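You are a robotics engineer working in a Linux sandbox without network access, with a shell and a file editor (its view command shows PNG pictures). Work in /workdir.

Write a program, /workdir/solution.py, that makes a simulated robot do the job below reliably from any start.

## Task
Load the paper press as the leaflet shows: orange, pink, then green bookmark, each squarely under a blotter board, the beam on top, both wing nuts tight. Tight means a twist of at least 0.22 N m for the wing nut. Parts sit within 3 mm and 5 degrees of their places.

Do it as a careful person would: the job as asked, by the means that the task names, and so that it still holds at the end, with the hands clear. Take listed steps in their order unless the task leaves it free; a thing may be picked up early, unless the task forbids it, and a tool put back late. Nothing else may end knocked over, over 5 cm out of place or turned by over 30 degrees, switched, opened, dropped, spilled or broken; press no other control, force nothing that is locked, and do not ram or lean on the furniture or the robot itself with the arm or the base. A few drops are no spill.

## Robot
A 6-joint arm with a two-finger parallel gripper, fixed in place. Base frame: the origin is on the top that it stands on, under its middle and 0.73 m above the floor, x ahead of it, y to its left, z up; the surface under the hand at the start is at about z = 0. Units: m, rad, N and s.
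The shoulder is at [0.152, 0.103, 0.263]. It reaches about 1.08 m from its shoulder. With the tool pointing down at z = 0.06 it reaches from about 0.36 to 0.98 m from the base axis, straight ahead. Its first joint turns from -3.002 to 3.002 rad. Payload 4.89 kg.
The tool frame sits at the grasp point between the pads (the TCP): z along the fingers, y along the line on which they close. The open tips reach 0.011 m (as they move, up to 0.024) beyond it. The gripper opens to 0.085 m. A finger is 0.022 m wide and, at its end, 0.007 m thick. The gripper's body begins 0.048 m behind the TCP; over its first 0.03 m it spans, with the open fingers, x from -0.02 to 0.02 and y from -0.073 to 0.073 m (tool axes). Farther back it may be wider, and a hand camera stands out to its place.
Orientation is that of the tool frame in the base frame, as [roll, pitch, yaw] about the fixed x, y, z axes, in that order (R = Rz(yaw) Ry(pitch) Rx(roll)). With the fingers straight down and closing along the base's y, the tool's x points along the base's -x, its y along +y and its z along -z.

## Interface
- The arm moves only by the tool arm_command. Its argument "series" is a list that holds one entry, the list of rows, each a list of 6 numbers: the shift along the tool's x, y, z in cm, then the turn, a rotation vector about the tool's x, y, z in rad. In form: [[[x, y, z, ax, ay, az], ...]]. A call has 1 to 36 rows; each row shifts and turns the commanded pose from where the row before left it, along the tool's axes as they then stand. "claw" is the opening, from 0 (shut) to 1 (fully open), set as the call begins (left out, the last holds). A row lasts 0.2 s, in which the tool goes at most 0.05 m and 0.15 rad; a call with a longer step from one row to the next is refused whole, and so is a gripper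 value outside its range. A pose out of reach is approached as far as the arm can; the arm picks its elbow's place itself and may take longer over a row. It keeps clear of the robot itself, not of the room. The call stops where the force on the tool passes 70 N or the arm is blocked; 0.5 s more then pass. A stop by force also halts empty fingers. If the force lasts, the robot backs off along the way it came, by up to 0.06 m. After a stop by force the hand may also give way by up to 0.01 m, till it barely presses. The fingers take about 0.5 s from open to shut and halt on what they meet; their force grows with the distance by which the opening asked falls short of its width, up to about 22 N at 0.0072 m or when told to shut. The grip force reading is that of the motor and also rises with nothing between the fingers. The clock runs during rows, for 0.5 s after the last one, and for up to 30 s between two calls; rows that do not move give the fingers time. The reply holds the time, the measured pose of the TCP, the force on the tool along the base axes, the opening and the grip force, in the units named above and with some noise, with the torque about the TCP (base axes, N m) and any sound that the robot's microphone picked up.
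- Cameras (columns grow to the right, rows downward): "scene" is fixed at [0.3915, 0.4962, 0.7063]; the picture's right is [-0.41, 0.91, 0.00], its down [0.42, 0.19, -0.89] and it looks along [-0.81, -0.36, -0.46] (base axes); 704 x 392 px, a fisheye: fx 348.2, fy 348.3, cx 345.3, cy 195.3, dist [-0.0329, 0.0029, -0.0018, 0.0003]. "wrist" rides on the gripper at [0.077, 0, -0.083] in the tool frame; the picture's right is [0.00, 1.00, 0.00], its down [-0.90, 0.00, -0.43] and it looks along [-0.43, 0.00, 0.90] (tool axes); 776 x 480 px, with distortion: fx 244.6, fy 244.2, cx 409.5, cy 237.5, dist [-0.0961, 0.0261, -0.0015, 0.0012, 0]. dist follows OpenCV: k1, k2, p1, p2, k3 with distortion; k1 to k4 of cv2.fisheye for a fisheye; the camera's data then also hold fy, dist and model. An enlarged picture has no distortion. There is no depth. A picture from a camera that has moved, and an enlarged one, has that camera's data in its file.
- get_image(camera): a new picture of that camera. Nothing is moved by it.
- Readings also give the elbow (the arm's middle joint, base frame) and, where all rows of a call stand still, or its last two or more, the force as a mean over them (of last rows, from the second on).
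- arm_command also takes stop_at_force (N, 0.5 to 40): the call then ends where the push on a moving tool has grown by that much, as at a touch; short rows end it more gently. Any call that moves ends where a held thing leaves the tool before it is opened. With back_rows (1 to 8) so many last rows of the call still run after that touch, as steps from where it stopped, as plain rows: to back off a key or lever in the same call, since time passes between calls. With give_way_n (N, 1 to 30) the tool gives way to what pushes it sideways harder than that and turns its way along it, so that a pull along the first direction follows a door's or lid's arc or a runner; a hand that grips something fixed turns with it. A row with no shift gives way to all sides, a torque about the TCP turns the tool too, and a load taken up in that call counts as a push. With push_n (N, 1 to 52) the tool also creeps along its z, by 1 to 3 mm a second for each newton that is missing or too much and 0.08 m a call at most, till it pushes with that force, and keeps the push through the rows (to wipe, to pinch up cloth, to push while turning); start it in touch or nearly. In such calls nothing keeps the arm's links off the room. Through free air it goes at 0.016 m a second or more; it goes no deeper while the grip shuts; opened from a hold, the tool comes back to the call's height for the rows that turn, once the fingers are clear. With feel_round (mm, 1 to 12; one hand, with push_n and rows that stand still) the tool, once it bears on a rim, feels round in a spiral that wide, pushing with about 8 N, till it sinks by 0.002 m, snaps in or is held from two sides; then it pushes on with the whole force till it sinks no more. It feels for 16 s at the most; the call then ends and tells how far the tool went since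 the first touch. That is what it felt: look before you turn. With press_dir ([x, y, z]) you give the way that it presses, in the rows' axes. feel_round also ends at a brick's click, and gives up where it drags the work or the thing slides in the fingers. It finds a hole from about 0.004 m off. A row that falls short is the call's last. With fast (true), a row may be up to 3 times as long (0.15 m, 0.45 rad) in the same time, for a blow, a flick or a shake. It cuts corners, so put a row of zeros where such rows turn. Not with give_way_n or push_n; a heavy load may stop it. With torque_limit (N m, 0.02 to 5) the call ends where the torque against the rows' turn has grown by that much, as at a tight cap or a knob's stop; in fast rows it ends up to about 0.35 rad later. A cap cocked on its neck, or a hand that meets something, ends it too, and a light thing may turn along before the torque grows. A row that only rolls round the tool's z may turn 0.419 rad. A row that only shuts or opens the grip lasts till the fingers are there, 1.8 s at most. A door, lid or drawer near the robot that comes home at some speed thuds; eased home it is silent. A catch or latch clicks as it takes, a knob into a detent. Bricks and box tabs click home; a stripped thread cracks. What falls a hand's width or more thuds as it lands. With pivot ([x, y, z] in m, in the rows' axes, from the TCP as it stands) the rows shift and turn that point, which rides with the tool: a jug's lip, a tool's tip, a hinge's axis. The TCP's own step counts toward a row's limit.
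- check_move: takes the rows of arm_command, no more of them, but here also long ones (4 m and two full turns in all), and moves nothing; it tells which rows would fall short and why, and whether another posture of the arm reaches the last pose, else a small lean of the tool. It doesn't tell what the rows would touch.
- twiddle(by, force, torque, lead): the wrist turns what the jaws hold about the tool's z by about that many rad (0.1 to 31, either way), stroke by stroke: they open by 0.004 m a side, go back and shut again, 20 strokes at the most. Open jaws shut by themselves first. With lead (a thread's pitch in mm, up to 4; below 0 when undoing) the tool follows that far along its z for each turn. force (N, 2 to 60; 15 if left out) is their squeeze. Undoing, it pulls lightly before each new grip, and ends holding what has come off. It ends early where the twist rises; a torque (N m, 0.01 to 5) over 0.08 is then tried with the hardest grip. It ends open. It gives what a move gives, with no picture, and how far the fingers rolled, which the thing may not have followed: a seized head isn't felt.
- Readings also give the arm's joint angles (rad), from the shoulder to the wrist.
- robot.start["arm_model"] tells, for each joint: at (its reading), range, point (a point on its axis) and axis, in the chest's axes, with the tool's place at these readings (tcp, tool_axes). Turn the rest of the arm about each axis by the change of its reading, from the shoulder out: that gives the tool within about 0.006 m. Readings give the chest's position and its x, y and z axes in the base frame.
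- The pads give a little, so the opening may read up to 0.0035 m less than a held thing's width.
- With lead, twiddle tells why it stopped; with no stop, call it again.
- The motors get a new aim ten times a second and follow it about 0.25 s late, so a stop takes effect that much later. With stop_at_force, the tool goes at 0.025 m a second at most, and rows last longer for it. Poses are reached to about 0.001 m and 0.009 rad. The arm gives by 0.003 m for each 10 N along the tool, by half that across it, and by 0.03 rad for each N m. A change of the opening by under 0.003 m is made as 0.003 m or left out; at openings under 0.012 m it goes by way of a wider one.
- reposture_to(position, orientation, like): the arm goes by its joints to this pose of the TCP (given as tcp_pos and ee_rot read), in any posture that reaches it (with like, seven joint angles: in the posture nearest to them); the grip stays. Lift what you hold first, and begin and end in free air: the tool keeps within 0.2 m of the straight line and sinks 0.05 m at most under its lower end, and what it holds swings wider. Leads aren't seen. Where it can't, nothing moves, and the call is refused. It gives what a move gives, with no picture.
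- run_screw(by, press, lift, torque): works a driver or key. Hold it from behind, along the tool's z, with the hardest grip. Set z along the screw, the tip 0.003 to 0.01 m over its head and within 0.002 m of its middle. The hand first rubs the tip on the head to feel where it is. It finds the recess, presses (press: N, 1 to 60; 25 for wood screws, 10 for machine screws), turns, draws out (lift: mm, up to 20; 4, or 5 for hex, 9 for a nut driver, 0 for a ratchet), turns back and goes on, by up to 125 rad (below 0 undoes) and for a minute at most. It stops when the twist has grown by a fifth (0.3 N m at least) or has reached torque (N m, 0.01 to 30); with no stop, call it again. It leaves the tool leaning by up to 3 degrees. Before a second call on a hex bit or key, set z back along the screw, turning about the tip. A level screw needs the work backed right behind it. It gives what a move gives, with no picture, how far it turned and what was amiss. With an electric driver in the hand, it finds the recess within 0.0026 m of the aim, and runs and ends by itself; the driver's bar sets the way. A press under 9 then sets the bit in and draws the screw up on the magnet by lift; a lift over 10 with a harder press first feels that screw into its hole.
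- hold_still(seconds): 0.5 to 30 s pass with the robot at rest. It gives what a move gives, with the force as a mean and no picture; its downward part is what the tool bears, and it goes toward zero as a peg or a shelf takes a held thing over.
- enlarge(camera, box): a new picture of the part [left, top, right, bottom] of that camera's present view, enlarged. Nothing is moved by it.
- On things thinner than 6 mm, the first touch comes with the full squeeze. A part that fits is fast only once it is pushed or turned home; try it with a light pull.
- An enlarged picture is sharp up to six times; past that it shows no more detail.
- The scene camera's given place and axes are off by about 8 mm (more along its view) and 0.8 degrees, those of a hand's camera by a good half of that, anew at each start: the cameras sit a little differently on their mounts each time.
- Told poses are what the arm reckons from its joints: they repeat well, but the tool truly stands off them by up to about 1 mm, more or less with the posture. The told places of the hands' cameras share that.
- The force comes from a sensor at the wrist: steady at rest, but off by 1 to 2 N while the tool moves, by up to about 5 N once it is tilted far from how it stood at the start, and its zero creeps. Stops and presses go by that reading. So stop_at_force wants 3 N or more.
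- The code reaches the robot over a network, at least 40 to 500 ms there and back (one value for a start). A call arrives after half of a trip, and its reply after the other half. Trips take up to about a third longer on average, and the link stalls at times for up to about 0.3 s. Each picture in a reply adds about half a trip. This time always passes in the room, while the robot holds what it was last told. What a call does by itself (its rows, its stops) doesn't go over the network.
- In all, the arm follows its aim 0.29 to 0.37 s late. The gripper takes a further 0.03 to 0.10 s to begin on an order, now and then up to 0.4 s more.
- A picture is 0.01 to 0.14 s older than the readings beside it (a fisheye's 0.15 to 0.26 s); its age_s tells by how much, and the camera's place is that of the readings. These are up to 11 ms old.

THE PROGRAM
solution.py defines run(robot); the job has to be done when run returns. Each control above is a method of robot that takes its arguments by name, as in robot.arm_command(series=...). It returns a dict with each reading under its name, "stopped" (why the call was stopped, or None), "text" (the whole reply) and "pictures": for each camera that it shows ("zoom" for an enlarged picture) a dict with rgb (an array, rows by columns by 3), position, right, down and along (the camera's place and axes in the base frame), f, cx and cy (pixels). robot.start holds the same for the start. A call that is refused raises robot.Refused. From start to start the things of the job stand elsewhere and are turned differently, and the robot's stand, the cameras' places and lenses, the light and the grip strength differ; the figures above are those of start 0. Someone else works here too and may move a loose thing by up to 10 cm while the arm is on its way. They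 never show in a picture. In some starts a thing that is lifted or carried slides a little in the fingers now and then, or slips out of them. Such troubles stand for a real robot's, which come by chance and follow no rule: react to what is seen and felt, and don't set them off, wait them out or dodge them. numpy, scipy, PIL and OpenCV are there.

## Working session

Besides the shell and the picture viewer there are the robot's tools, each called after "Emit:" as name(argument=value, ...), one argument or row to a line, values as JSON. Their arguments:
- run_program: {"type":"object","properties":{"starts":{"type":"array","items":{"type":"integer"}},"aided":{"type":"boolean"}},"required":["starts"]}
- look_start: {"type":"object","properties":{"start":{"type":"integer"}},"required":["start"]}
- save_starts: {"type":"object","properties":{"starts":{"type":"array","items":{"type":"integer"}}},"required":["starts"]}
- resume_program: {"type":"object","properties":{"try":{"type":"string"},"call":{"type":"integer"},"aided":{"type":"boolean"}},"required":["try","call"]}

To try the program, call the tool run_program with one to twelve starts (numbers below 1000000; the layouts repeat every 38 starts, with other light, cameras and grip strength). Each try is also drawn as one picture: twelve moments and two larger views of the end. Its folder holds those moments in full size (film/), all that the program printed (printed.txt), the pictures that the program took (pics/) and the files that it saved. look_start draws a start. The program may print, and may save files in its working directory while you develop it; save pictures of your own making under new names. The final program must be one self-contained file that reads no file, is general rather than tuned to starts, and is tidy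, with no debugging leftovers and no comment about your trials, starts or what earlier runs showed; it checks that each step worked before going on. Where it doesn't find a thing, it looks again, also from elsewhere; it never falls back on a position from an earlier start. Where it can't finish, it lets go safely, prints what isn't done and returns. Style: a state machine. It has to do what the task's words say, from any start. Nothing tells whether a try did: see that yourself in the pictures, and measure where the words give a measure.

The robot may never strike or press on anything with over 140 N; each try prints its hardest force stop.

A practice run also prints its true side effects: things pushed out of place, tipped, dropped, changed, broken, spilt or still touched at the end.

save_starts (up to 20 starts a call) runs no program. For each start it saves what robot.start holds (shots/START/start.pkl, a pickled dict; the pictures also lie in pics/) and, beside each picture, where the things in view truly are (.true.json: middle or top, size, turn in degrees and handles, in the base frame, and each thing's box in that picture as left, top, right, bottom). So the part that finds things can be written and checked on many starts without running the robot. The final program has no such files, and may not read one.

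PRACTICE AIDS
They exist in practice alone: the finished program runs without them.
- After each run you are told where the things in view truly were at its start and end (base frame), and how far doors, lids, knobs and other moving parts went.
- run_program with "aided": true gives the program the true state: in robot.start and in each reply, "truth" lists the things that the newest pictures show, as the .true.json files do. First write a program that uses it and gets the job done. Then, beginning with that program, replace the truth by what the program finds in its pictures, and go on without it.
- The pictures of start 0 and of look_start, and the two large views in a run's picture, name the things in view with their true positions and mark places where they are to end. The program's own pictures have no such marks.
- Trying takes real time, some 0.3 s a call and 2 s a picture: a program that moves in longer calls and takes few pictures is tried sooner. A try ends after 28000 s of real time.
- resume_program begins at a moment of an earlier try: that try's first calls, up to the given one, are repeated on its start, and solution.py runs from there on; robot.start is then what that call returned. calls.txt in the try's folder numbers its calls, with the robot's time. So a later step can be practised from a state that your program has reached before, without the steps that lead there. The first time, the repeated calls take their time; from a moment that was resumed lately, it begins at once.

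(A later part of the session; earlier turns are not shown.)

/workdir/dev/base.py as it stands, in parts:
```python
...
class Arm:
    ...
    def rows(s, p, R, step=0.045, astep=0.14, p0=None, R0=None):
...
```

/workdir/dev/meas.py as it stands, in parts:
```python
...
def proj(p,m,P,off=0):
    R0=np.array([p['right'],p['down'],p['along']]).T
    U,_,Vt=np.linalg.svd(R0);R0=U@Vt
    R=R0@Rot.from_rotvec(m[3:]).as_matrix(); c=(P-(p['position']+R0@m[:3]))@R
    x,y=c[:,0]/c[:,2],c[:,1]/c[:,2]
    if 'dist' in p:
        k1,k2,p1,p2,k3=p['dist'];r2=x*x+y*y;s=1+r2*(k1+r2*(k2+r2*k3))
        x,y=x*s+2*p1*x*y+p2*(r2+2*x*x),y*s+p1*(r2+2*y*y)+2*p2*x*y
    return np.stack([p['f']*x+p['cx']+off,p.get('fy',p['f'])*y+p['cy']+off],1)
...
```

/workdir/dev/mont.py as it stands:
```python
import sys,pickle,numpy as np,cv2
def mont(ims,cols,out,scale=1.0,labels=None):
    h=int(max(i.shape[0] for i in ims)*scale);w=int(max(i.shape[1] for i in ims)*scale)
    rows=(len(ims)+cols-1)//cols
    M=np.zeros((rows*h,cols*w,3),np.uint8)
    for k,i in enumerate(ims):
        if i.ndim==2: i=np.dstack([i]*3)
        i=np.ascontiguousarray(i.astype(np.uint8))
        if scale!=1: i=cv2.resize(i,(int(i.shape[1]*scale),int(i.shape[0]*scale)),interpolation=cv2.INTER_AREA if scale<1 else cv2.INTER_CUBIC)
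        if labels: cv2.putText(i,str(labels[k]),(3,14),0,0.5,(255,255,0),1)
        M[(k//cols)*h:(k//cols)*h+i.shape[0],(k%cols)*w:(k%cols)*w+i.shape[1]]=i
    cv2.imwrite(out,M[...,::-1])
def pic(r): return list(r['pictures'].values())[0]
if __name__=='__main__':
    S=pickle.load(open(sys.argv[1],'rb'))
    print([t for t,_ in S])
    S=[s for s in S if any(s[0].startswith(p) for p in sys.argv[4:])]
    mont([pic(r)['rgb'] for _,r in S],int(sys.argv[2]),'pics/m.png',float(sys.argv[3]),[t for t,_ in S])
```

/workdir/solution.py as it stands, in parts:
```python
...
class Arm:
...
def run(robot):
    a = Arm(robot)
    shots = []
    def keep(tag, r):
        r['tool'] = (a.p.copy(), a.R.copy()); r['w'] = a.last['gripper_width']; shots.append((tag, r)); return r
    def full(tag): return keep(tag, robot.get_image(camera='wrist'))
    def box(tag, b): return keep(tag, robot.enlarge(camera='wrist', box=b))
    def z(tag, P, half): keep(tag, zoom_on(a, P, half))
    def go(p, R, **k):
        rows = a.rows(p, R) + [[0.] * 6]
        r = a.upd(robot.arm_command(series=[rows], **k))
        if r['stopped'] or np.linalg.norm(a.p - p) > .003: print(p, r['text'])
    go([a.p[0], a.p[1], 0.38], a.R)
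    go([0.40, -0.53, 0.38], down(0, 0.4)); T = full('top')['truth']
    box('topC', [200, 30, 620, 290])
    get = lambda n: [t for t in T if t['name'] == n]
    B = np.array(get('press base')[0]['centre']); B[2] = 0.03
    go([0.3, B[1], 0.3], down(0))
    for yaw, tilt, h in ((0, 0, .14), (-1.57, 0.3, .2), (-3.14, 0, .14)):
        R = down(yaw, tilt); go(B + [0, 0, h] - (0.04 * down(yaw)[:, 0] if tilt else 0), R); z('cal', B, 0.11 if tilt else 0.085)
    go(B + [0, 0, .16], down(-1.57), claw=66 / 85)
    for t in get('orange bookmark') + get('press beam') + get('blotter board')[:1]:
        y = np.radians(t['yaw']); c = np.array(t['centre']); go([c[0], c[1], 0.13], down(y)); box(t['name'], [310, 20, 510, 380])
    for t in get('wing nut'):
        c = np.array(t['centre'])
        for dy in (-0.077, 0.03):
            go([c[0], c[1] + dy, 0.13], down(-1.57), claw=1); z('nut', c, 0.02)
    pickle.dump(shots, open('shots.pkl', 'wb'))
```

View /workdir/pics/m.png

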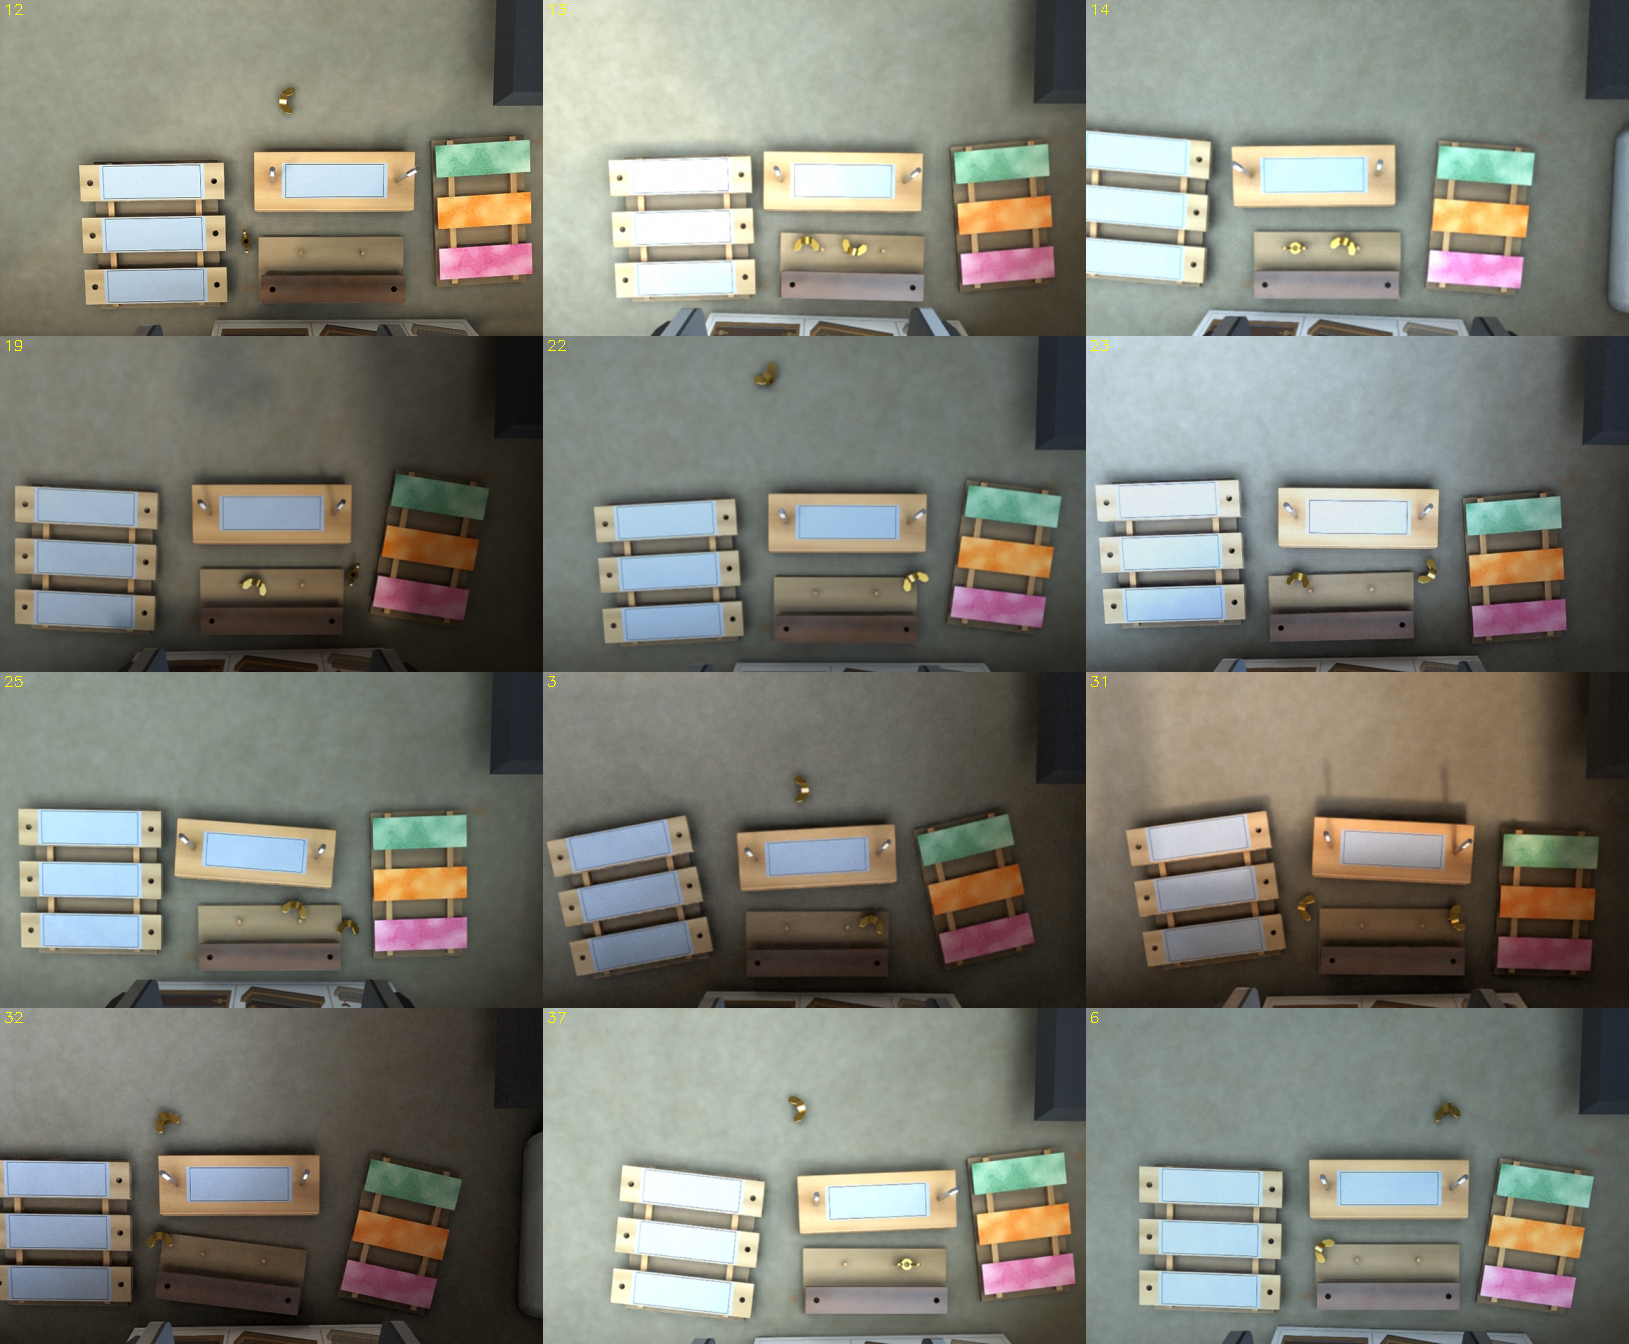

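View /workdir/pics/m1.png

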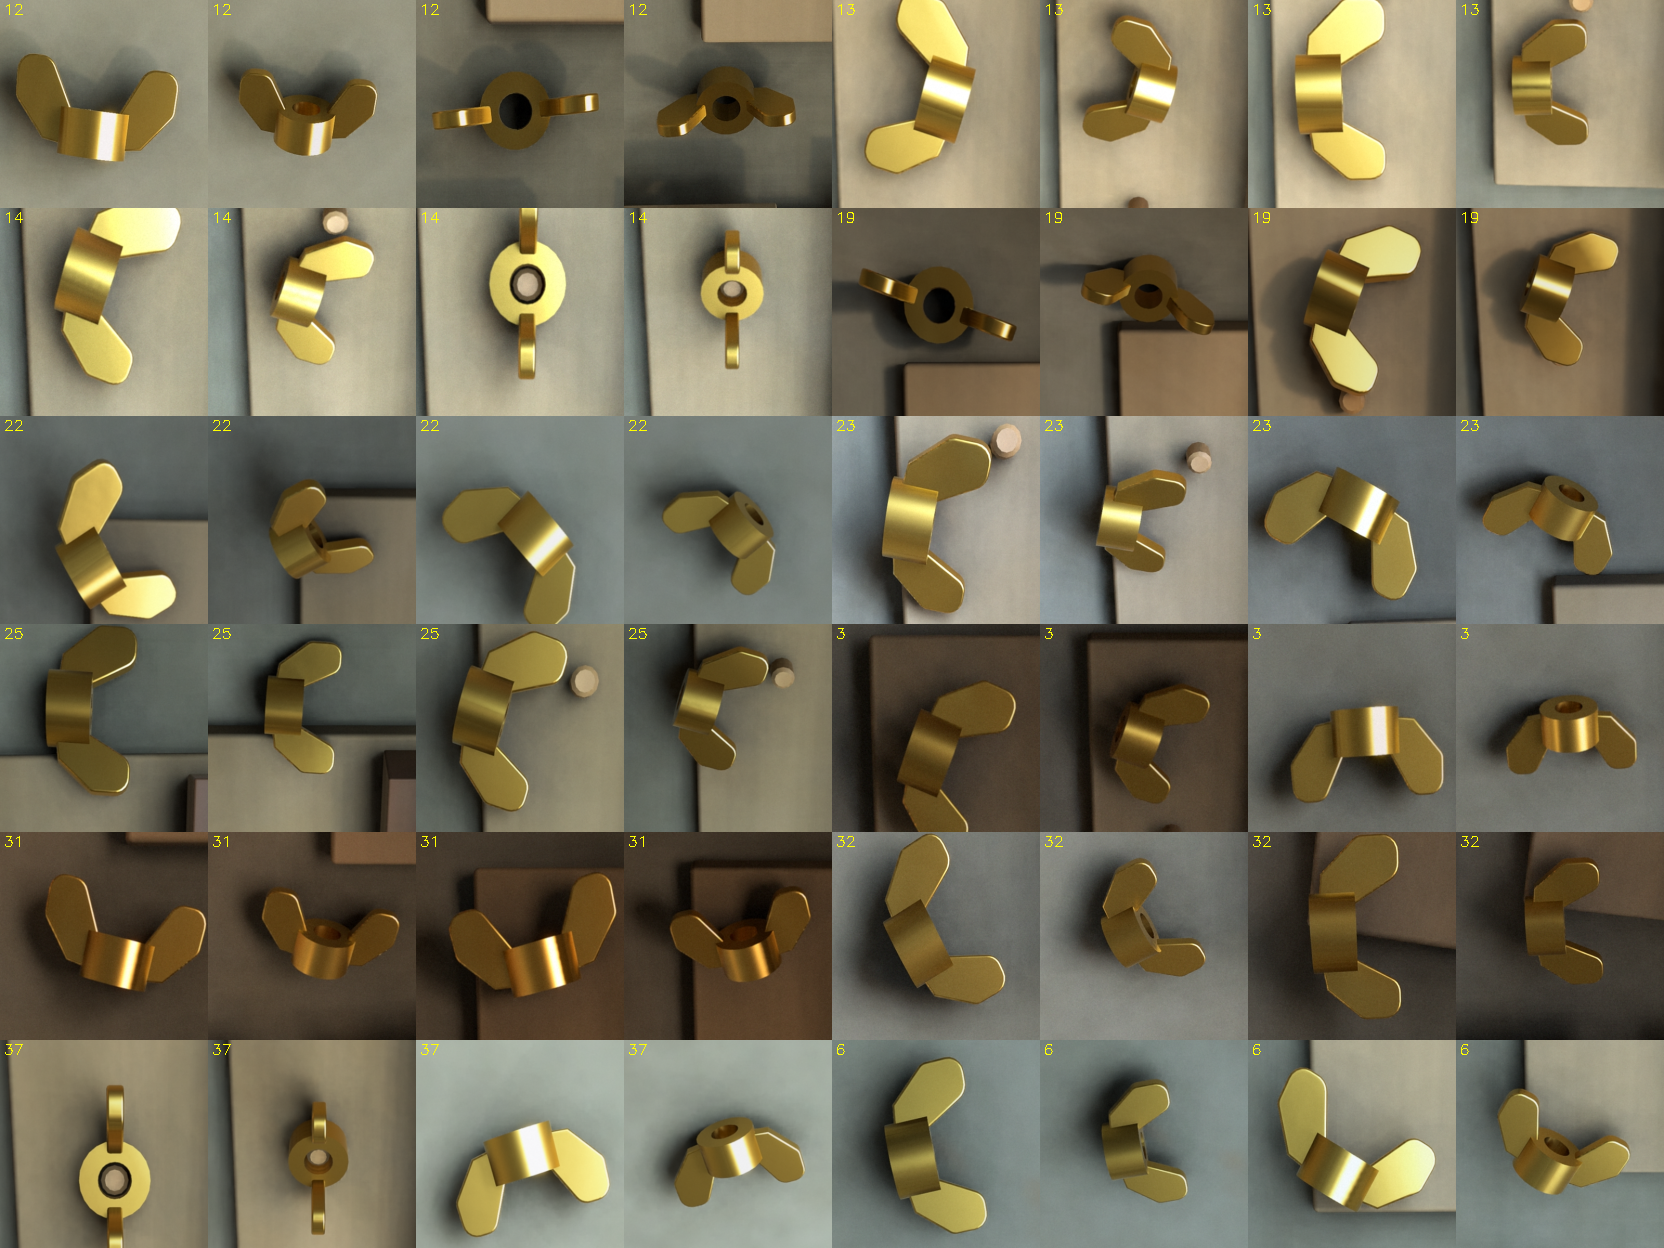

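```bash
mkdir -p /workdir/src; cd /workdir; cat > src/10_geom.py <<'E'
import cv2
import numpy as np

MM = 0.001
X, Y, Z = np.eye(3)

# Sizes of the parts: length, width, thickness.  A flat part's frame sits in the middle
# of its top face, x along it.  A nut's frame sits under its hub, x along the wings.
SIZE = {
    "base": (0.250, 0.090, 0.030),
    "board": (0.226, 0.056, 0.008),
    "beam": (0.230, 0.044, 0.018),
    "beam rest": (0.240, 0.110, 0.008),
    "orange": (0.150, 0.050, 0.002),
    "pink": (0.150, 0.050, 0.002),
    "green": (0.150, 0.050, 0.002),
}
BOOKMARKS = ("orange", "pink", "green")
STACK = ("orange", "board", "pink", "board", "green", "board", "beam")
OUTLINE = (0.152, 0.0503)       # the frame printed on each blotter
STUD_X, STUD_TOP, STUD_R, HOLE_R = 0.097, 0.062, 0.004, 0.005
RAIL_TOP = 0.016
HUB_R, HUB_H = 0.009, 0.010
WING_T = 0.0034
WING = MM * np.array([(7.0, 2.0), (12.5, 2.5), (20.5, 12.0), (20.5, 18.0), (19.7, 20.4),
                      (18.0, 21.7), (16.0, 22.0), (14.0, 21.0), (7.0, 11.5)])


# ---------------------------------------------------------------- geometry

def turn(rotvec):
    return cv2.Rodrigues(np.asarray(rotvec, float))[0]


def rotvec_of(rotation):
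    return cv2.Rodrigues(np.ascontiguousarray(rotation))[0].ravel()


def pose(position=(0, 0, 0), rotation=None):
    frame = np.eye(4)
    frame[:3, 3] = position
    if rotation is not None:
        frame[:3, :3] = rotation
    return frame


def flat_pose(position, yaw):
    return pose(position, turn(Z * yaw))


def inverse(frame):
    return pose(-frame[:3, :3].T @ frame[:3, 3], frame[:3, :3].T)


def apply(frame, points):
    return np.asarray(points) @ frame[:3, :3].T + frame[:3, 3]


def shifted(frame, offset):
    return pose(frame[:3, 3] + offset, frame[:3, :3])


def nudged(frame, change):
    """The frame after a small shift and turn along its own axes."""
    return frame @ pose(change[:3], turn(change[3:]))


def unit(vector):
    return vector / (np.linalg.norm(vector, axis=-1, keepdims=True) + 1e-12)


def wrap(angle, period=2 * np.pi):
    return (angle + period / 2) % period - period / 2


def yaw_of(frame):
    return np.arctan2(frame[1, 0], frame[0, 0])


def tilt_of(frame):
    return np.arccos(np.clip(frame[2, 2], -1, 1))


def apart(a, b):
    """Distance between two frames, seen from above."""
    return np.linalg.norm(a[:2, 3] - b[:2, 3])


def rotation_between(a, b):
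    """The shortest turn that takes direction a to direction b."""
    axis = np.cross(a, b)
    return turn(unit(axis) * np.arctan2(np.linalg.norm(axis), a @ b))


def pointing_down(yaw, lean=0.0):
    """Tool axes with x (the camera's side) toward yaw; lean > 0 lowers the camera."""
    return turn(Z * yaw) @ np.diag([1.0, -1.0, -1.0]) @ turn(-Y * lean)


def box_corners(low, high):
    return np.array([(x, y, z) for x in (low[0], high[0]) for y in (low[1], high[1])
                     for z in (low[2], high[2])])


def part_box(kind):
    length, width, thickness = SIZE[kind]
    return (-length / 2, -width / 2, -thickness), (length / 2, width / 2, 0.0)


def finger_reach(opening):
    """How far the fingertips stand beyond the TCP; they swing on an arc."""
    return np.sqrt(0.05715 ** 2 - (opening / 2 - 0.0049) ** 2) - 0.0326


def hand_boxes(opening):
    """The gripper as boxes (low corner, high corner) in the tool frame, pads first."""
    tip, inner = finger_reach(opening), opening / 2
    one_side = [((-0.011, inner, tip - 0.038), (0.011, inner + 0.0075, tip)),
                ((-0.008, inner, tip - 0.038), (0.008, inner + 0.016, tip - 0.020)),
                ((-0.014, inner, tip - 0.058), (0.014, inner + 0.032, tip - 0.038)),
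                ((-0.020, 0.005, -0.080), (0.020, inner + 0.014, tip - 0.038)),
                ((-0.014, 0.020, -0.095), (0.014, max(0.069, inner + 0.032), tip - 0.058))]
    boxes = []
    for low, high in one_side:
        boxes += [(low, high), ((low[0], -high[1], low[2]), (high[0], -low[1], high[2]))]
    return boxes + [((-0.031, -0.040, -0.100), (0.031, 0.040, -0.062)),
                    ((-0.038, -0.040, -0.150), (0.038, 0.040, -0.100))]
E
cat > src/20_vision.py <<'E'


# ---------------------------------------------------------------- pictures

class Camera:
    """What is learnt about the hand camera: its error on the mount and its colour cast."""

    def __init__(self):
        self.mount = np.zeros(6)
        self.cast = np.zeros(3)


class View:
    """One picture of the hand camera, with the tool's pose when it was taken."""

    def __init__(self, picture, camera, tool, opening):
        self.camera, self.tool = camera, tool
        self.rgb = np.asarray(picture["rgb"], np.float32)
        left, _, right = np.linalg.svd(np.array([picture[k] for k in ("right", "down", "along")]).T)
        self.told = pose(picture["position"], left @ right)
        self.focal = np.array([picture["f"], picture.get("fy", picture["f"])], float)
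        self.centre = np.array([picture["cx"], picture["cy"]], float) - 0.5
        self.dist = picture.get("dist")
        self.hidden = np.zeros(self.rgb.shape[:2], np.uint8)
        for low, high in hand_boxes(opening)[:-1]:
            self.hide(apply(tool, box_corners(low, high)))

    @property
    def frame(self):
        return nudged(self.told, self.camera.mount)

    def project(self, points):
        local = apply(inverse(self.frame), points)
        xy = np.clip(local[..., :2] / np.maximum(local[..., 2:], 1e-3), -4, 4)
        if self.dist is not None:
            k1, k2, p1, p2, k3 = self.dist
            x, y = xy[..., 0], xy[..., 1]
            r2 = x * x + y * y
            gain = 1 + r2 * (k1 + r2 * (k2 + r2 * k3))
            xy = np.stack([x * gain + 2 * p1 * x * y + p2 * (r2 + 2 * x * x),
                           y * gain + p1 * (r2 + 2 * y * y) + 2 * p2 * x * y], -1)
        return xy * self.focal + self.centre

    def sample(self, image, pixels):
        grid = np.asarray(pixels, np.float32).reshape(len(pixels), -1, 2)
        values = cv2.remap(image, grid, None, cv2.INTER_LINEAR, borderMode=cv2.BORDER_REPLICATE)
        return values.reshape(pixels.shape[:-1] + image.shape[2:])

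    def hide(self, points):
        """Marks what a convex body covers in the picture."""
        blends = np.linspace(0, 1, 5)[:, None, None, None]
        points = (points[:, None] * blends + points[None] * (1 - blends)).reshape(-1, 3)
        hull = cv2.convexHull(np.round(self.project(points)).astype(np.int32))
        cv2.fillConvexPoly(self.hidden, hull, 1)
        cv2.polylines(self.hidden, [hull], True, 1, 5)

    def sees(self, pixels, margin=3):
        height, width = self.hidden.shape
        inside = ((pixels >= margin) & (pixels <= (width - 1 - margin, height - 1 - margin))).all(-1)
        index = np.clip(np.round(pixels), 0, (width - 1, height - 1)).astype(int)
        return inside & (self.hidden[index[..., 1], index[..., 0]] == 0)

    def colour(self, rgb):
        """Logarithmic colour without the camera's cast."""
        return np.log(rgb + 8) - self.camera.cast

    def from_above(self, middle, half, height, step):
        """The plane at that height, redrawn as a map: colours, what is seen, the points."""
        xs, ys = (np.arange(c - h, c + h, step) for c, h in zip(middle[:2], np.broadcast_to(half, 2)))
        points = np.stack([*np.meshgrid(xs, ys), np.full((len(ys), len(xs)), height)], -1)
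        pixels = self.project(points)
        blur = 0.45 * step * self.focal[0] / max(self.frame[2, 3] - height, 0.05)
        smooth = cv2.GaussianBlur(self.rgb, (0, 0), max(blur, 0.5))
        return self.sample(smooth, pixels), self.sees(pixels), points


# ---------------------------------------------------------------- edge models

STEP, LINE = 0, 1


class Edges:
    """Points on a flat part's edges, each with the way off the part's face, its sort
    (a step in colour or a printed line) and the side or hole that it belongs to."""

    def __init__(self):
        self.rows, self.groups = [], 0

    def add(self, points, ways, sort, span):
        for point, way in zip(points, ways):
            self.rows.append((*point, *way, sort, span, self.groups))
        self.groups += 1
        table = np.array(self.rows)
        self.points, self.ways = table[:, :3], table[:, 3:6]
        self.sort, self.span, self.group = table[:, 6], table[:, 7], table[:, 8].astype(int)
        return self

    def rectangle(self, length, width, sort=STEP):
        for way, along, reach, run, count in ((Y, X, width, length, 22), (X, Y, length, width, 10)):
            steps = np.linspace(-1, 1, count)[:, None] * (run / 2 - 0.005)
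            for side in (-1, 1):
                self.add(side * way * reach / 2 + steps * along, [side * way] * count, sort, 1.8)
        return self

    def circles(self, x, y, z, radius, outward):
        angles = np.arange(12) * np.pi / 6
        rays = np.stack([np.cos(angles), np.sin(angles), 0 * angles], 1)
        for side in (-1, 1):
            self.add((side * x, y, z) + radius * rays, rays if outward else -rays, STEP, 0.4)
        return self

    def seen_in(self, view, frame):
        """The points, their pixels, the normals there and the pixels for each mm."""
        world, ways = apply(frame, self.points), self.ways @ frame[:3, :3].T
        pixels = view.project(world)
        along = view.project(world + MM * np.cross(frame[:3, 2], ways)) - pixels
        across = view.project(world + MM * ways) - pixels
        normals = unit(along[:, ::-1] * (1, -1))
        scale = (across * normals).sum(1)
        return (self.points, pixels, normals * np.sign(scale)[:, None], np.abs(scale) + 1e-6,
                along * self.span[:, None], self.sort, self.group)


MODEL = {kind: Edges().rectangle(*SIZE[kind][:2]) for kind in SIZE}
MODEL["base"].rectangle(*OUTLINE, LINE)
MODEL["board"].rectangle(*OUTLINE, LINE).circles(STUD_X, 0, 0, HOLE_R, False)
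MODEL["beam"].circles(STUD_X, 0, 0, HOLE_R, False)
MODEL["outline"] = Edges().rectangle(*OUTLINE, LINE)


class Matches:
    """Where the edges of a model are found in one picture, within reach (mm) of a pose."""

    def __init__(self, view, model, frame, reach):
        self.view = view
        self.points, pixels, self.normals, self.scale, along, sort, self.group = model.seen_in(view, frame)
        self.visible = view.sees(pixels)
        window = np.maximum(reach * self.scale, 1.5)
        limit = np.ceil(window[self.visible].max(initial=2)) + 8
        steps = np.arange(-limit, limit + 0.1, 0.5)
        grid = (pixels[:, None, None] + steps[:, None, None] * self.normals[:, None, None]
                + np.linspace(-1, 1, 5)[:, None] * along[:, None, None])
        profile = view.sample(view.rgb, grid).mean(2)
        profile = cv2.GaussianBlur(profile, (9, 1), 1.5)
        light = profile.mean(2)
        slope = np.gradient(profile, axis=1) * 2
        change = np.sqrt(slope.mean(2) ** 2 + 5 * slope.var(2))
        side = int(np.clip(2.4 * np.median(self.scale), 4, 10))
        valley = np.minimum(np.roll(light, side, 1), np.roll(light, -side, 1)) - light
        is_line = (sort == LINE)[:, None]
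        response = np.where(is_line, -light, change)
        strength = np.where(is_line, valley / 2, change)
        peak = (response >= np.roll(response, 1, 1)) & (response > np.roll(response, -1, 1))
        strength = np.where(peak & (np.abs(steps) <= window[:, None]), strength, 0)
        floor = 0.8 + 0.008 * light[:, len(steps) // 2]
        share = np.where(is_line, 0.8, 0.45)
        good = strength >= np.maximum(share * strength.max(1, keepdims=True), floor[:, None])
        first = np.clip(good.argmax(1), 1, len(steps) - 2)
        a, b, c = (response[np.arange(len(first)), first + k] for k in (-1, 0, 1))
        offset = steps[first] + 0.25 * (a - c) / np.minimum(a - 2 * b + c, -1e-6)
        self.found = self.visible & good.any(1)
        self.targets = pixels + np.where(self.found, offset, 0)[:, None] * self.normals

    def errors(self, frame):
        """How far each edge point lies off its find, in pixels."""
        return ((self.view.project(apply(frame, self.points)) - self.targets) * self.normals).sum(1)

    def agree(self, frame, tolerance=0.5):
        return self.found & (np.abs(self.errors(frame)) < np.maximum(tolerance * self.scale, 0.9))


def robust_solve(errors_of, spreads, softness, rounds=4):
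    """Parameters that make the errors small.  spreads tell how far each may stray from 0;
    errors well beyond softness count as outliers."""
    spreads = np.asarray(spreads, float)
    x, free = np.zeros(len(spreads)), np.flatnonzero(spreads)
    errors = errors_of(x)
    jacobian = np.stack([(errors_of(1e-5 * np.eye(len(x))[i]) - errors) / 1e-5 for i in free], 1)
    for _ in range(rounds):
        weights = 1 / (1 + (errors / softness) ** 2) ** 2
        normal = jacobian.T @ (jacobian * weights[:, None]) + np.diag(spreads[free] ** -2.0)
        x[free] -= np.linalg.solve(normal, jacobian.T @ (weights * errors) + x[free] / spreads[free] ** 2)
        errors = errors_of(x)
    return x


LYING = (0.02, 0.02, 0, 0, 0, 0.2)              # slides and turns in its plane only
LEVEL = (0.02, 0.02, 0.01, 0, 0, 0.2)           # and may lie higher or lower
FREE = (0.02, 0.02, 0.01, 0.1, 0.1, 0.2)


class Fit:
    """A model laid on the pictures, with the share of its edges that they bear out."""

    def __init__(self, views, model, frame, freedom, reaches=(5, 3, 1.5, 1)):
        for reach in reaches:
            matches = [Matches(view, model, frame, reach) for view in views]
            softness = np.concatenate([np.maximum(0.5 * reach * m.scale, 0.7)[m.found] for m in matches])
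            if len(softness) < 12:
                break
            frame = nudged(frame, robust_solve(
                lambda x: np.concatenate([m.errors(nudged(frame, x))[m.found] for m in matches]),
                freedom, softness))
        self.frame = frame
        self.matches = [Matches(view, model, frame, 1.2) for view in views]
        visible = np.concatenate([m.visible for m in self.matches])
        agree = np.concatenate([m.agree(frame) for m in self.matches])
        group = np.concatenate([m.group for m in self.matches])
        self.seen = visible.mean() if len(visible) else 0.0
        self.score = agree.sum() / max(visible.sum(), 1)
        self.sides = np.bincount(group, agree) / np.maximum(np.bincount(group, visible), 3)


def calibrate(camera, views, frame):
    """Finds the camera's error on its mount from pictures of the base's printed outline
    taken from several sides.  Gives the base's pose and the share of points that agree."""
    outline = MODEL["outline"]
    starts = [Fit([view], MODEL["base"], seed, FREE, (8, 5, 3, 1.5, 1)).frame for view, seed in views]
    views = [view for view, _ in views]
    matches = [Matches(view, outline, start, 1.5) for view, start in zip(views, starts)]
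    spreads = np.array([0.02, 0.02, 0.03, 0.04, 0.04, 0.04, 0.1, 0.1, 0.0005, 0, 0, 0.5])
    height = SIZE["base"][2]
    for softness in (50, 10, 2, 1, 1):
        mount = camera.mount.copy()
        frame[2, 3] = height

        def errors_of(x):
            camera.mount = mount + x[:6]
            return np.concatenate([m.errors(nudged(frame, x[6:]))[m.found] for m in matches])

        x = robust_solve(errors_of, spreads, softness)
        camera.mount, frame = mount + x[:6], nudged(frame, x[6:])
    return frame, min(m.agree(frame).sum() / len(m.found) for m in matches)


# ---------------------------------------------------------------- finding flat parts

def edge_field(rgb, seen):
    """Edge strength (0 to 1) times the doubled direction of the edge, as two planes."""
    colour = np.log(rgb + 12)
    colour = 3 * colour - 2 * colour.mean(2, keepdims=True)
    dx, dy = (cv2.Sobel(colour, cv2.CV_32F, i, 1 - i) / 8 for i in (1, 0))
    field = np.stack([(dx * dx - dy * dy).mean(2), (2 * dx * dy).mean(2)], -1)
    field /= (dx * dx + dy * dy).mean(2)[..., None] + 0.025 ** 2
    field *= cv2.erode(seen.astype(np.uint8), np.ones((3, 3)))[..., None]
    return cv2.GaussianBlur(field, (0, 0), 1.0)


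def search(view, model, middle, half, height, count):
    """Likely poses of a part that lies flat at about that height, the best first."""
    step = 0.002
    rgb, seen, points = view.from_above(middle, np.add(half, 0.13), height, step)
    field = edge_field(rgb, seen)
    size = [cv2.getOptimalDFTSize(n + 70) for n in seen.shape]
    spectrum = np.fft.fft2(field[..., 0] + 1j * field[..., 1], size)
    weight = 1 / np.sqrt(np.bincount(model.group))[model.group]
    best, best_yaw = np.full(seen.shape, -1.0), np.zeros(seen.shape)
    for yaw in np.radians(np.arange(-180, 0, 2.5)):
        rotation = turn(Z * yaw)
        spots = np.round(model.points @ rotation.T / step).astype(int)
        ways = model.ways @ rotation.T
        pattern = np.zeros(size, np.complex64)
        np.add.at(pattern, (spots[:, 1], spots[:, 0]), weight * (ways[:, 0] + 1j * ways[:, 1]) ** 2)
        score = np.fft.ifft2(spectrum * np.fft.fft2(pattern).conj()).real[:seen.shape[0], :seen.shape[1]]
        best_yaw[score > best] = yaw
        best = np.maximum(best, score)
    best[(np.abs(points[..., :2] - middle[:2]) > half).any(-1)] = -1
    poses = []
    for _ in range(count):
        row, column = np.unravel_index(best.argmax(), best.shape)
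        poses.append(flat_pose(points[row, column], best_yaw[row, column]))
        cv2.circle(best, (int(column), int(row)), 5, -1, -1)
    return poses


def bookmark_mask(colour, kind):
    """Which of these logarithmic colours are that bookmark's."""
    red, green, blue = np.moveaxis(colour, -1, 0)
    if kind == "green":
        return (green - red > 0.10) & (green - blue > -0.02)
    if kind == "pink":
        return (red - green > 0.10) & (blue - green > 0.07)
    return (red - green > 0.20) & (red - blue > 0.62) & (green - blue > 0.15)


def face_colours(view, frame, xs, ys):
    """The colours that the picture shows at a grid of points on a part's top face."""
    pixels = view.project(apply(frame, [(x, y, 0) for x in xs for y in ys]))
    return view.colour(view.sample(view.rgb, pixels)[view.sees(pixels)])


def looks_like(kind, view, frame):
    """Whether the colours inside a fitted outline are those of that kind of part."""
    face = face_colours(view, frame, np.linspace(-0.068, 0.068, 15), np.linspace(-0.018, 0.018, 5))
    if len(face) < 15:
        return False
    if kind in BOOKMARKS:
        return bookmark_mask(face, kind).mean() > 0.5
    if kind in ("base", "board"):
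        return np.median(face[:, 2] - face[:, 0]) > -0.15
    if kind == "beam":
        spots = np.array([-0.002, 0, 0.002])
        holes = [face_colours(view, frame, x + spots, spots) for x in (-STUD_X, STUD_X)]
        dark = all(np.median(hole) < np.median(face) - 0.2 for hole in holes if len(hole))
        return dark and np.median(face[:, 0] - face[:, 1]) > -0.03
    return True


def convincing(kind, view, fit):
    return fit.seen > 0.55 and fit.score > 0.62 and looks_like(kind, view, fit.frame)


def find_parts(view, kind, middle, half, heights):
    """All parts of a kind that the picture shows around a place, the clearest first."""
    model, fits = MODEL[kind], []
    for height in heights:
        for seed in search(view, model, np.asarray(middle), half, height, 12):
            if looks_like(kind, view, seed):
                fit = Fit([view], model, seed, LEVEL)
                if convincing(kind, view, fit):
                    fits.append(fit)
    distinct = []
    for fit in sorted(fits, key=lambda f: -f.score):
        if all(apart(fit.frame, other.frame) > 0.025 for other in distinct):
            distinct.append(fit)
    return distinct
E
cat > dev/lib.py <<'E'
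import sys,glob,pickle,time
sys.path.insert(0,'/workdir/dev')
for _f in sorted(glob.glob('/workdir/src/*.py')): exec(compile(open(_f).read(),_f,'exec'))
from mont import mont,pic
np.set_printoptions(precision=2,suppress=True,linewidth=170)
def mkview(r,cam): return View(pic(r),cam,pose(*r['tool']),r.get('w',.085))
def draw(view,fits,scale=1):
    im=cv2.resize(np.clip(view.rgb,0,255).astype(np.uint8),None,fx=scale,fy=scale)
    for f in fits:
        for m in f.matches:
            if m.view is view:
                u=view.project(apply(f.frame,m.points));ag=m.agree(f.frame)
                for p,a,v in zip(u,ag,m.visible): cv2.circle(im,tuple(np.round((p+.5)*scale-.5).astype(int)),1,(0,255,0) if a else (255,0,0) if v else (0,0,255),-1)
    return im
def data():
    for f in sorted(glob.glob('/workdir/runs/00[78]_*/shots.pkl')): yield int(f.split('start')[1].split('/')[0]),pickle.load(open(f,'rb'))
NAME={'press base':'base','blotter board':'board','press beam':'beam','beam rest':'beam rest','orange bookmark':'orange','pink bookmark':'pink','green bookmark':'green'}
def truth(T,kind):
    return [flat_pose([*t['centre'][:2],{'base':.03,'beam rest':.008}.get(kind,t['foot_top_z'][1])],np.radians(t['yaw'])) for t in T if NAME.get(t['name'])==kind]
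E
cat > dev/t_cal.py <<'E'
exec(open('/workdir/dev/lib.py').read())
out={}
for s,S in data():
    cam=Camera(); T=S[0][1]['truth']; t0=time.time()
    top=mkview(S[0][1],cam)
    rgb,seen,_=top.from_above(np.array([.15,-.55]),(.3,.4),0,.004); c=np.median(np.log(rgb[seen]+8)-np.log(rgb[seen]+8).mean(1,keepdims=True),0); cam.cast=c.astype(np.float32)
    v=mkview(S[1][1],cam)
    F=find_parts(v,'base',[.2,-.55],(.3,.4),[.03])
    B=truth(T,'base')[0]
    V=[mkview(r,cam) for t,r in S if t=='cal']
    seeds=[find_parts(w,'base',F[0].frame[:3,3],.03,[.03]) for w in V]
    print(s,c,[round(f.score,2) for f in F],[[round(f.score,2) for f in q] for q in seeds],end=' ')
    if not all(seeds): print('FAIL'); continue
    fr,sc=calibrate(cam,[(w,q[0].frame) for w,q in zip(V,seeds)],F[0].frame.copy())
    print(cam.mount[:3]*1e3,np.degrees(cam.mount[3:]),(fr[:3,3]-B[:3,3])*1e3,round(np.degrees(wrap(yaw_of(fr)-yaw_of(B),np.pi)),1),round(sc,2),round(time.time()-t0,1))
    out[s]=(cam.mount,cam.cast)
pickle.dump(out,open('/workdir/dev/cal.pkl','wb'))
E
python3 dev/t_cal.py
```

```text
10 [ 0.05  0.03 -0.08] [np.float64(0.76)] [[np.float64(0.73), np.float64(0.67), np.float64(0.62)], [np.float64(0.91), np.float64(0.64)], [np.float64(0.73)]] [ 3.7   1.24 -1.78] [-0.74 -0.26 -0.07] [ 0.12 -0.11 -0.05] 0.0 1.0 3.7
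2 [ 0.03  0.03 -0.05] [np.float64(0.88), np.float64(0.66)] [[np.float64(0.62)], [np.float64(0.76), np.float64(0.66)], [np.float64(0.7)]] [-2.17  3.11 -2.75] [-0.5   0.1  -1.17] [ 0.38 -0.14 -0.01] 0.2 1.0 2.7
28 [-0.02  0.04 -0.02] [np.float64(1.0), np.float64(0.63), np.float64(0.62)] [[np.float64(0.72)], [np.float64(0.9), np.float64(0.68)], [np.float64(0.74)]] [-2.36 -1.36  5.28] [-0.25 -0.4   0.07] [ 1.05 -0.57 -0.18] -0.3 1.0 3.2
12 [ 0.05  0.04 -0.09] [np.float64(0.87)] [[np.float64(0.76), np.float64(0.63)], [np.float64(0.92), np.float64(0.66)], [np.float64(0.7)]] [ 0.33 -0.7   0.88] [ 0.01  0.28 -0.76] [-0.61 -2.14 -0.16] 1.1 1.0 3.3
13 [ 0.01  0.04 -0.05] [np.float64(1.0), np.float64(0.65)] [[np.float64(0.8), np.float64(0.62)], [np.float64(0.96), np.float64(0.65)], [np.float64(0.73)]] [ 3.91  5.1  -4.01] [-0.09 -0.21  0.13] [-0.64  0.59 -0.11] -0.0 1.0 3.4
14 [-0.02  0.04 -0.02] [np.float64(0.95)] [[np.float64(0.74), np.float64(0.64)], [np.float64(0.9), np.float64(0.69), np.float64(0.66)], [np.float64(0.77)]] [-1.81  3.04  5.27] [-0.29  0.3  -0.74] [-0.62  0.5  -0.19] 0.4 1.0 3.4
19 [ 0.06  0.03 -0.09] [np.float64(0.91)] [[np.float64(0.78)], [np.float64(0.9), np.float64(0.65)], [np.float64(0.8)]] [ 1.97  1.12 -4.33] [-0.74 -0.27  0.11] [-0.03  1.26 -0.05] -0.2 1.0 3.5
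22 [-0.03  0.03 -0.01] [np.float64(0.86)] [[np.float64(0.91), np.float64(0.62)], [np.float64(0.89), np.float64(0.65)], [np.float64(0.82)]] [-0.24 -2.26 -5.07] [ 0.52 -0.08 -0.84] [-0.42 -0.6  -0.18] 0.6 1.0 3.3
23 [-0.05  0.02  0.03] [np.float64(0.99), np.float64(0.66), np.float64(0.62)] [[np.float64(0.77), np.float64(0.63)], [np.float64(0.82), np.float64(0.68)], [np.float64(0.74)]] [ 3.05 -1.31  0.03] [-0.13 -0.32  0.13] [-0.57  0.59 -0.12] -0.7 1.0 3.3
25 [-0.01  0.05 -0.03] [np.float64(1.0)] [[np.float64(0.8), np.float64(0.62)], [np.float64(0.89), np.float64(0.67)], [np.float64(0.79)]] [ 4.49  4.51 -4.05] [-0.26 -0.06 -0.29] [-1.42  0.29 -0.12] 0.9 1.0 3.2
3 [ 0.04  0.02 -0.06] [np.float64(0.83)] [[np.float64(0.8)], [np.float64(0.88), np.float64(0.65)], [np.float64(0.76)]] [-5.79 -2.07 -7.31] [ 0.33  0.46 -0.57] [-0.17 -1.01 -0.12] 0.6 1.0 3.4
31 [ 0.17  0.02 -0.18] [np.float64(0.86)] [[np.float64(0.75)], [np.float64(0.85), np.float64(0.65)], [np.float64(0.79)]] [-1.1   3.05 -0.7 ] [ 0.45 -0.57 -0.25] [ 0.82 -0.74 -0.16] 0.3 1.0 3.3
32 [ 0.09  0.02 -0.1 ] [np.float64(0.99)] [[np.float64(0.66), np.float64(0.63)], [np.float64(0.9), np.float64(0.68)], [np.float64(0.72)]] [-1.87  2.25 -1.99] [-0.43  0.18  0.57] [ 0.79 -0.88 -0.1 ] -0.5 1.0 3.2
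37 [-0.01  0.04 -0.03] [np.float64(0.99), np.float64(0.63)] [[np.float64(0.86), np.float64(0.65)], [np.float64(0.9), np.float64(0.66)], [np.float64(0.8)]] [-1.74 -3.53 -4.81] [0.3  0.2  0.08] [ 0.17  0.33 -0.09] -0.6 1.0 3.3
6 [-0.04  0.04  0.  ] [np.float64(1.0), np.float64(0.62), np.float64(0.62)] [[np.float64(0.82), np.float64(0.65)], [np.float64(0.97), np.float64(0.68), np.float64(0.67)], [np.float64(0.75)]] [ 0.71 -0.6  -1.76] [-0.03 -0.16 -0.08] [-0.41 -0.64 -0.09] 0.1 1.0 3.1
```

```bash
cd /workdir; cat > dev/t_a.py <<'E'
exec(open('/workdir/dev/lib.py').read())
C=pickle.load(open('/workdir/dev/cal.pkl','rb'));ims=[];crops=[]
for s,S in data():
    cam=Camera(); cam.mount,cam.cast=C[s]; T=S[0][1]['truth']
    V=[mkview(r,cam) for t,r in S if t=='cal']
    f=Fit(V,MODEL['outline'],truth(T,'base')[0],LYING)
    print(s,end=' ')
    for v in V:
        m=Matches(v,MODEL['base'],f.frame,2.5); e=-m.errors(f.frame)/m.scale
        print(np.array([np.median(e[(m.group==g)&m.found]) for g in range(4)]).round(1),end=' ')
    print()
    for v in V[::2]:
      for sx in (-1,1):
        P=apply(f.frame,[sx*.097,0,.062]); rgb,_,_=v.from_above(P,.008,.092,.0001); rgb=rgb.astype(np.uint8); cv2.circle(rgb,(80,80),32,(255,0,0)); crops.append(rgb)
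mont(crops,12,'pics/m.png',.9)
E
python3 dev/t_a.py
```

```text
10 [-0.5 -0.6 -0.8 -0.7] [-0.5 -0.2  nan -0.6] [-1.  -1.6 -0.8 -0.7] 
2 [-1.  -0.7 -0.9 -0.8] [-0.8 -0.3  nan -0.6] [-1.  -1.3 -0.8 -0.8] 
28 [-0.4 -0.9 -0.9 -0.7] [-0.6 -0.4  nan -0.8] [-1.3 -1.6 -1.  -0.9] 
12 [-0.4 -1.  -1.1 -0.3] [-0.7 -1.7  nan -0.7] [-1.2 -1.3 -1.1 -0.6] 
13 [-0.5 -0.8 -0.8 -0.8] [-0.6 -0.2  nan -0.6] [-1.1 -0.1 -0.9 -0.8] 
14 [-0.6 -0.9 -0.9 -0.8] [-0.6 -0.2  nan -0.7] [-1.2  0.  -0.9 -0.8] 
19 [-0.6 -0.6 -0.7 -0.9] [-0.7 -0.2  nan -0.8] [-1.  -1.5 -0.7 -0.9] 
22 [-0.6 -0.8 -1.  -0.6] [-0.6 -0.2 -0.8 -0.7] [-1.2 -1.5 -0.8 -0.6] 
23 [-0.7 -0.8 -0.8 -1. ] [-0.7 -0.3  nan -0.7] [-1.2 -1.5 -0.9 -0.7] 
25 [-0.5 -0.8 -0.9 -0.7] [-0.6 -0.2  nan -0.5] [-1.2 -1.5 -0.8 -0.8] 
3 [-1.  -0.7 -0.7 -0.9] [-0.8 -0.1 -0.5 -0.7] [-1.2 -1.5 -0.8 -0.8] 
31 [-1.  -0.8 -0.8 -0.7] [-0.8 -0.2  nan -0.7] [-1.1 -1.5 -0.6 -0.8] 
32 [-0.8 -0.8 -1.  -0.8] [-0.6 -0.3  nan -0.8] [-1.1 -1.4 -0.7 -0.7] 
37 [-0.4 -0.8 -0.9 -0.8] [-0.5 -0.3 -0.7 -0.6] [-1.1 -1.6 -0.9 -0.7] 
6 [-0.4 -0.8 -0.9 -0.6] [-0.6 -0.3  nan -0.6] [-1.2 -1.6 -0.9 -0.9] 
numpy/_core/fromnumeric.py:3860: RuntimeWarning: Mean of empty slice.
  return _methods._mean(a, axis=axis, dtype=dtype,
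numpy/_core/_methods.py:144: RuntimeWarning: invalid value encountered in scalar divide
  ret = ret.dtype.type(ret / rcount)
```

View /workdir/pics/m.png

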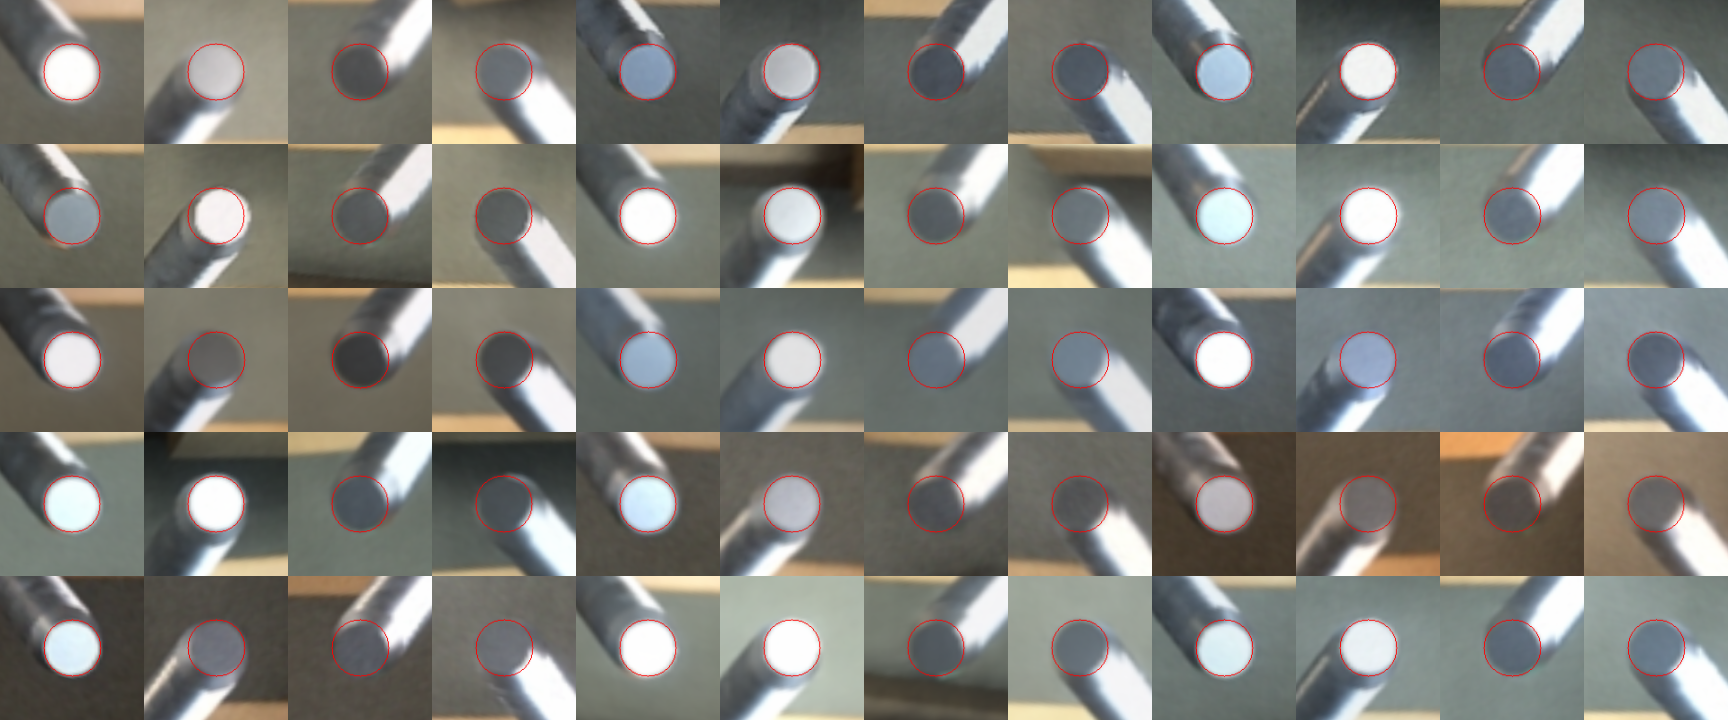

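```bash
cd /workdir; cat > dev/t_b.py <<'E'
exec(open('/workdir/dev/lib.py').read())
C=pickle.load(open('/workdir/dev/cal.pkl','rb'));ims=[];B=[]
for s,S in data():
    cam=Camera(); cam.mount,cam.cast=C[s]; T=S[0][1]['truth']
    N=[t for t in T if t['name']=='wing nut']; V=[mkview(r,cam) for t,r in S if t=='nut']
    if s in (13,):
        t=N[1]; v=V[2]; print(t)
        c=np.array(t['centre']); y=np.radians(t['yaw'])
        g=np.arange(-.024,.024,.00004);h=np.arange(-.014,.014,.00004);A,Bb=np.meshgrid(g,h)
        P=c+[0,0,.0017]+A[...,None]*np.array([np.cos(y),np.sin(y),0])+Bb[...,None]*np.array([-np.sin(y),np.cos(y),0])
        im=v.sample(v.rgb,v.project(P)).astype(np.uint8)
        for k in range(-24,25,2):
            im[::4,min(1199,(k+24)*25)]=(255,0,0); cv2.putText(im,str(k),((k+24)*25,12),0,.4,(0,0,255))
        for k in range(-14,14,2):
            im[(k+14)*25,::4]=(255,0,0); cv2.putText(im,str(k),(2,(k+14)*25),0,.4,(0,0,255))
        cv2.imwrite('pics/m1.png',im[...,::-1])
    for v in V[1::2]:
        L=v.colour(cv2.GaussianBlur(v.rgb,(0,0),1.5)); r,g,b=np.moveaxis(L,-1,0)
        f=np.minimum(2*g-r-b,(r-b)*.6)
        B.append(cv2.applyColorMap(np.clip(f*255/.8,0,255).astype(np.uint8),cv2.COLORMAP_JET)[...,::-1])
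mont(B,6,'pics/m.png',.3)
E
python3 dev/t_b.py
```

```text
{'name': 'wing nut', 'centre': [0.347, -0.541, 0.017], 'size': [0.041, 0.018, 0.022], 'yaw': 91.0, 'tilt': 90, 'foot_top_z': [0.008, 0.026]}
```

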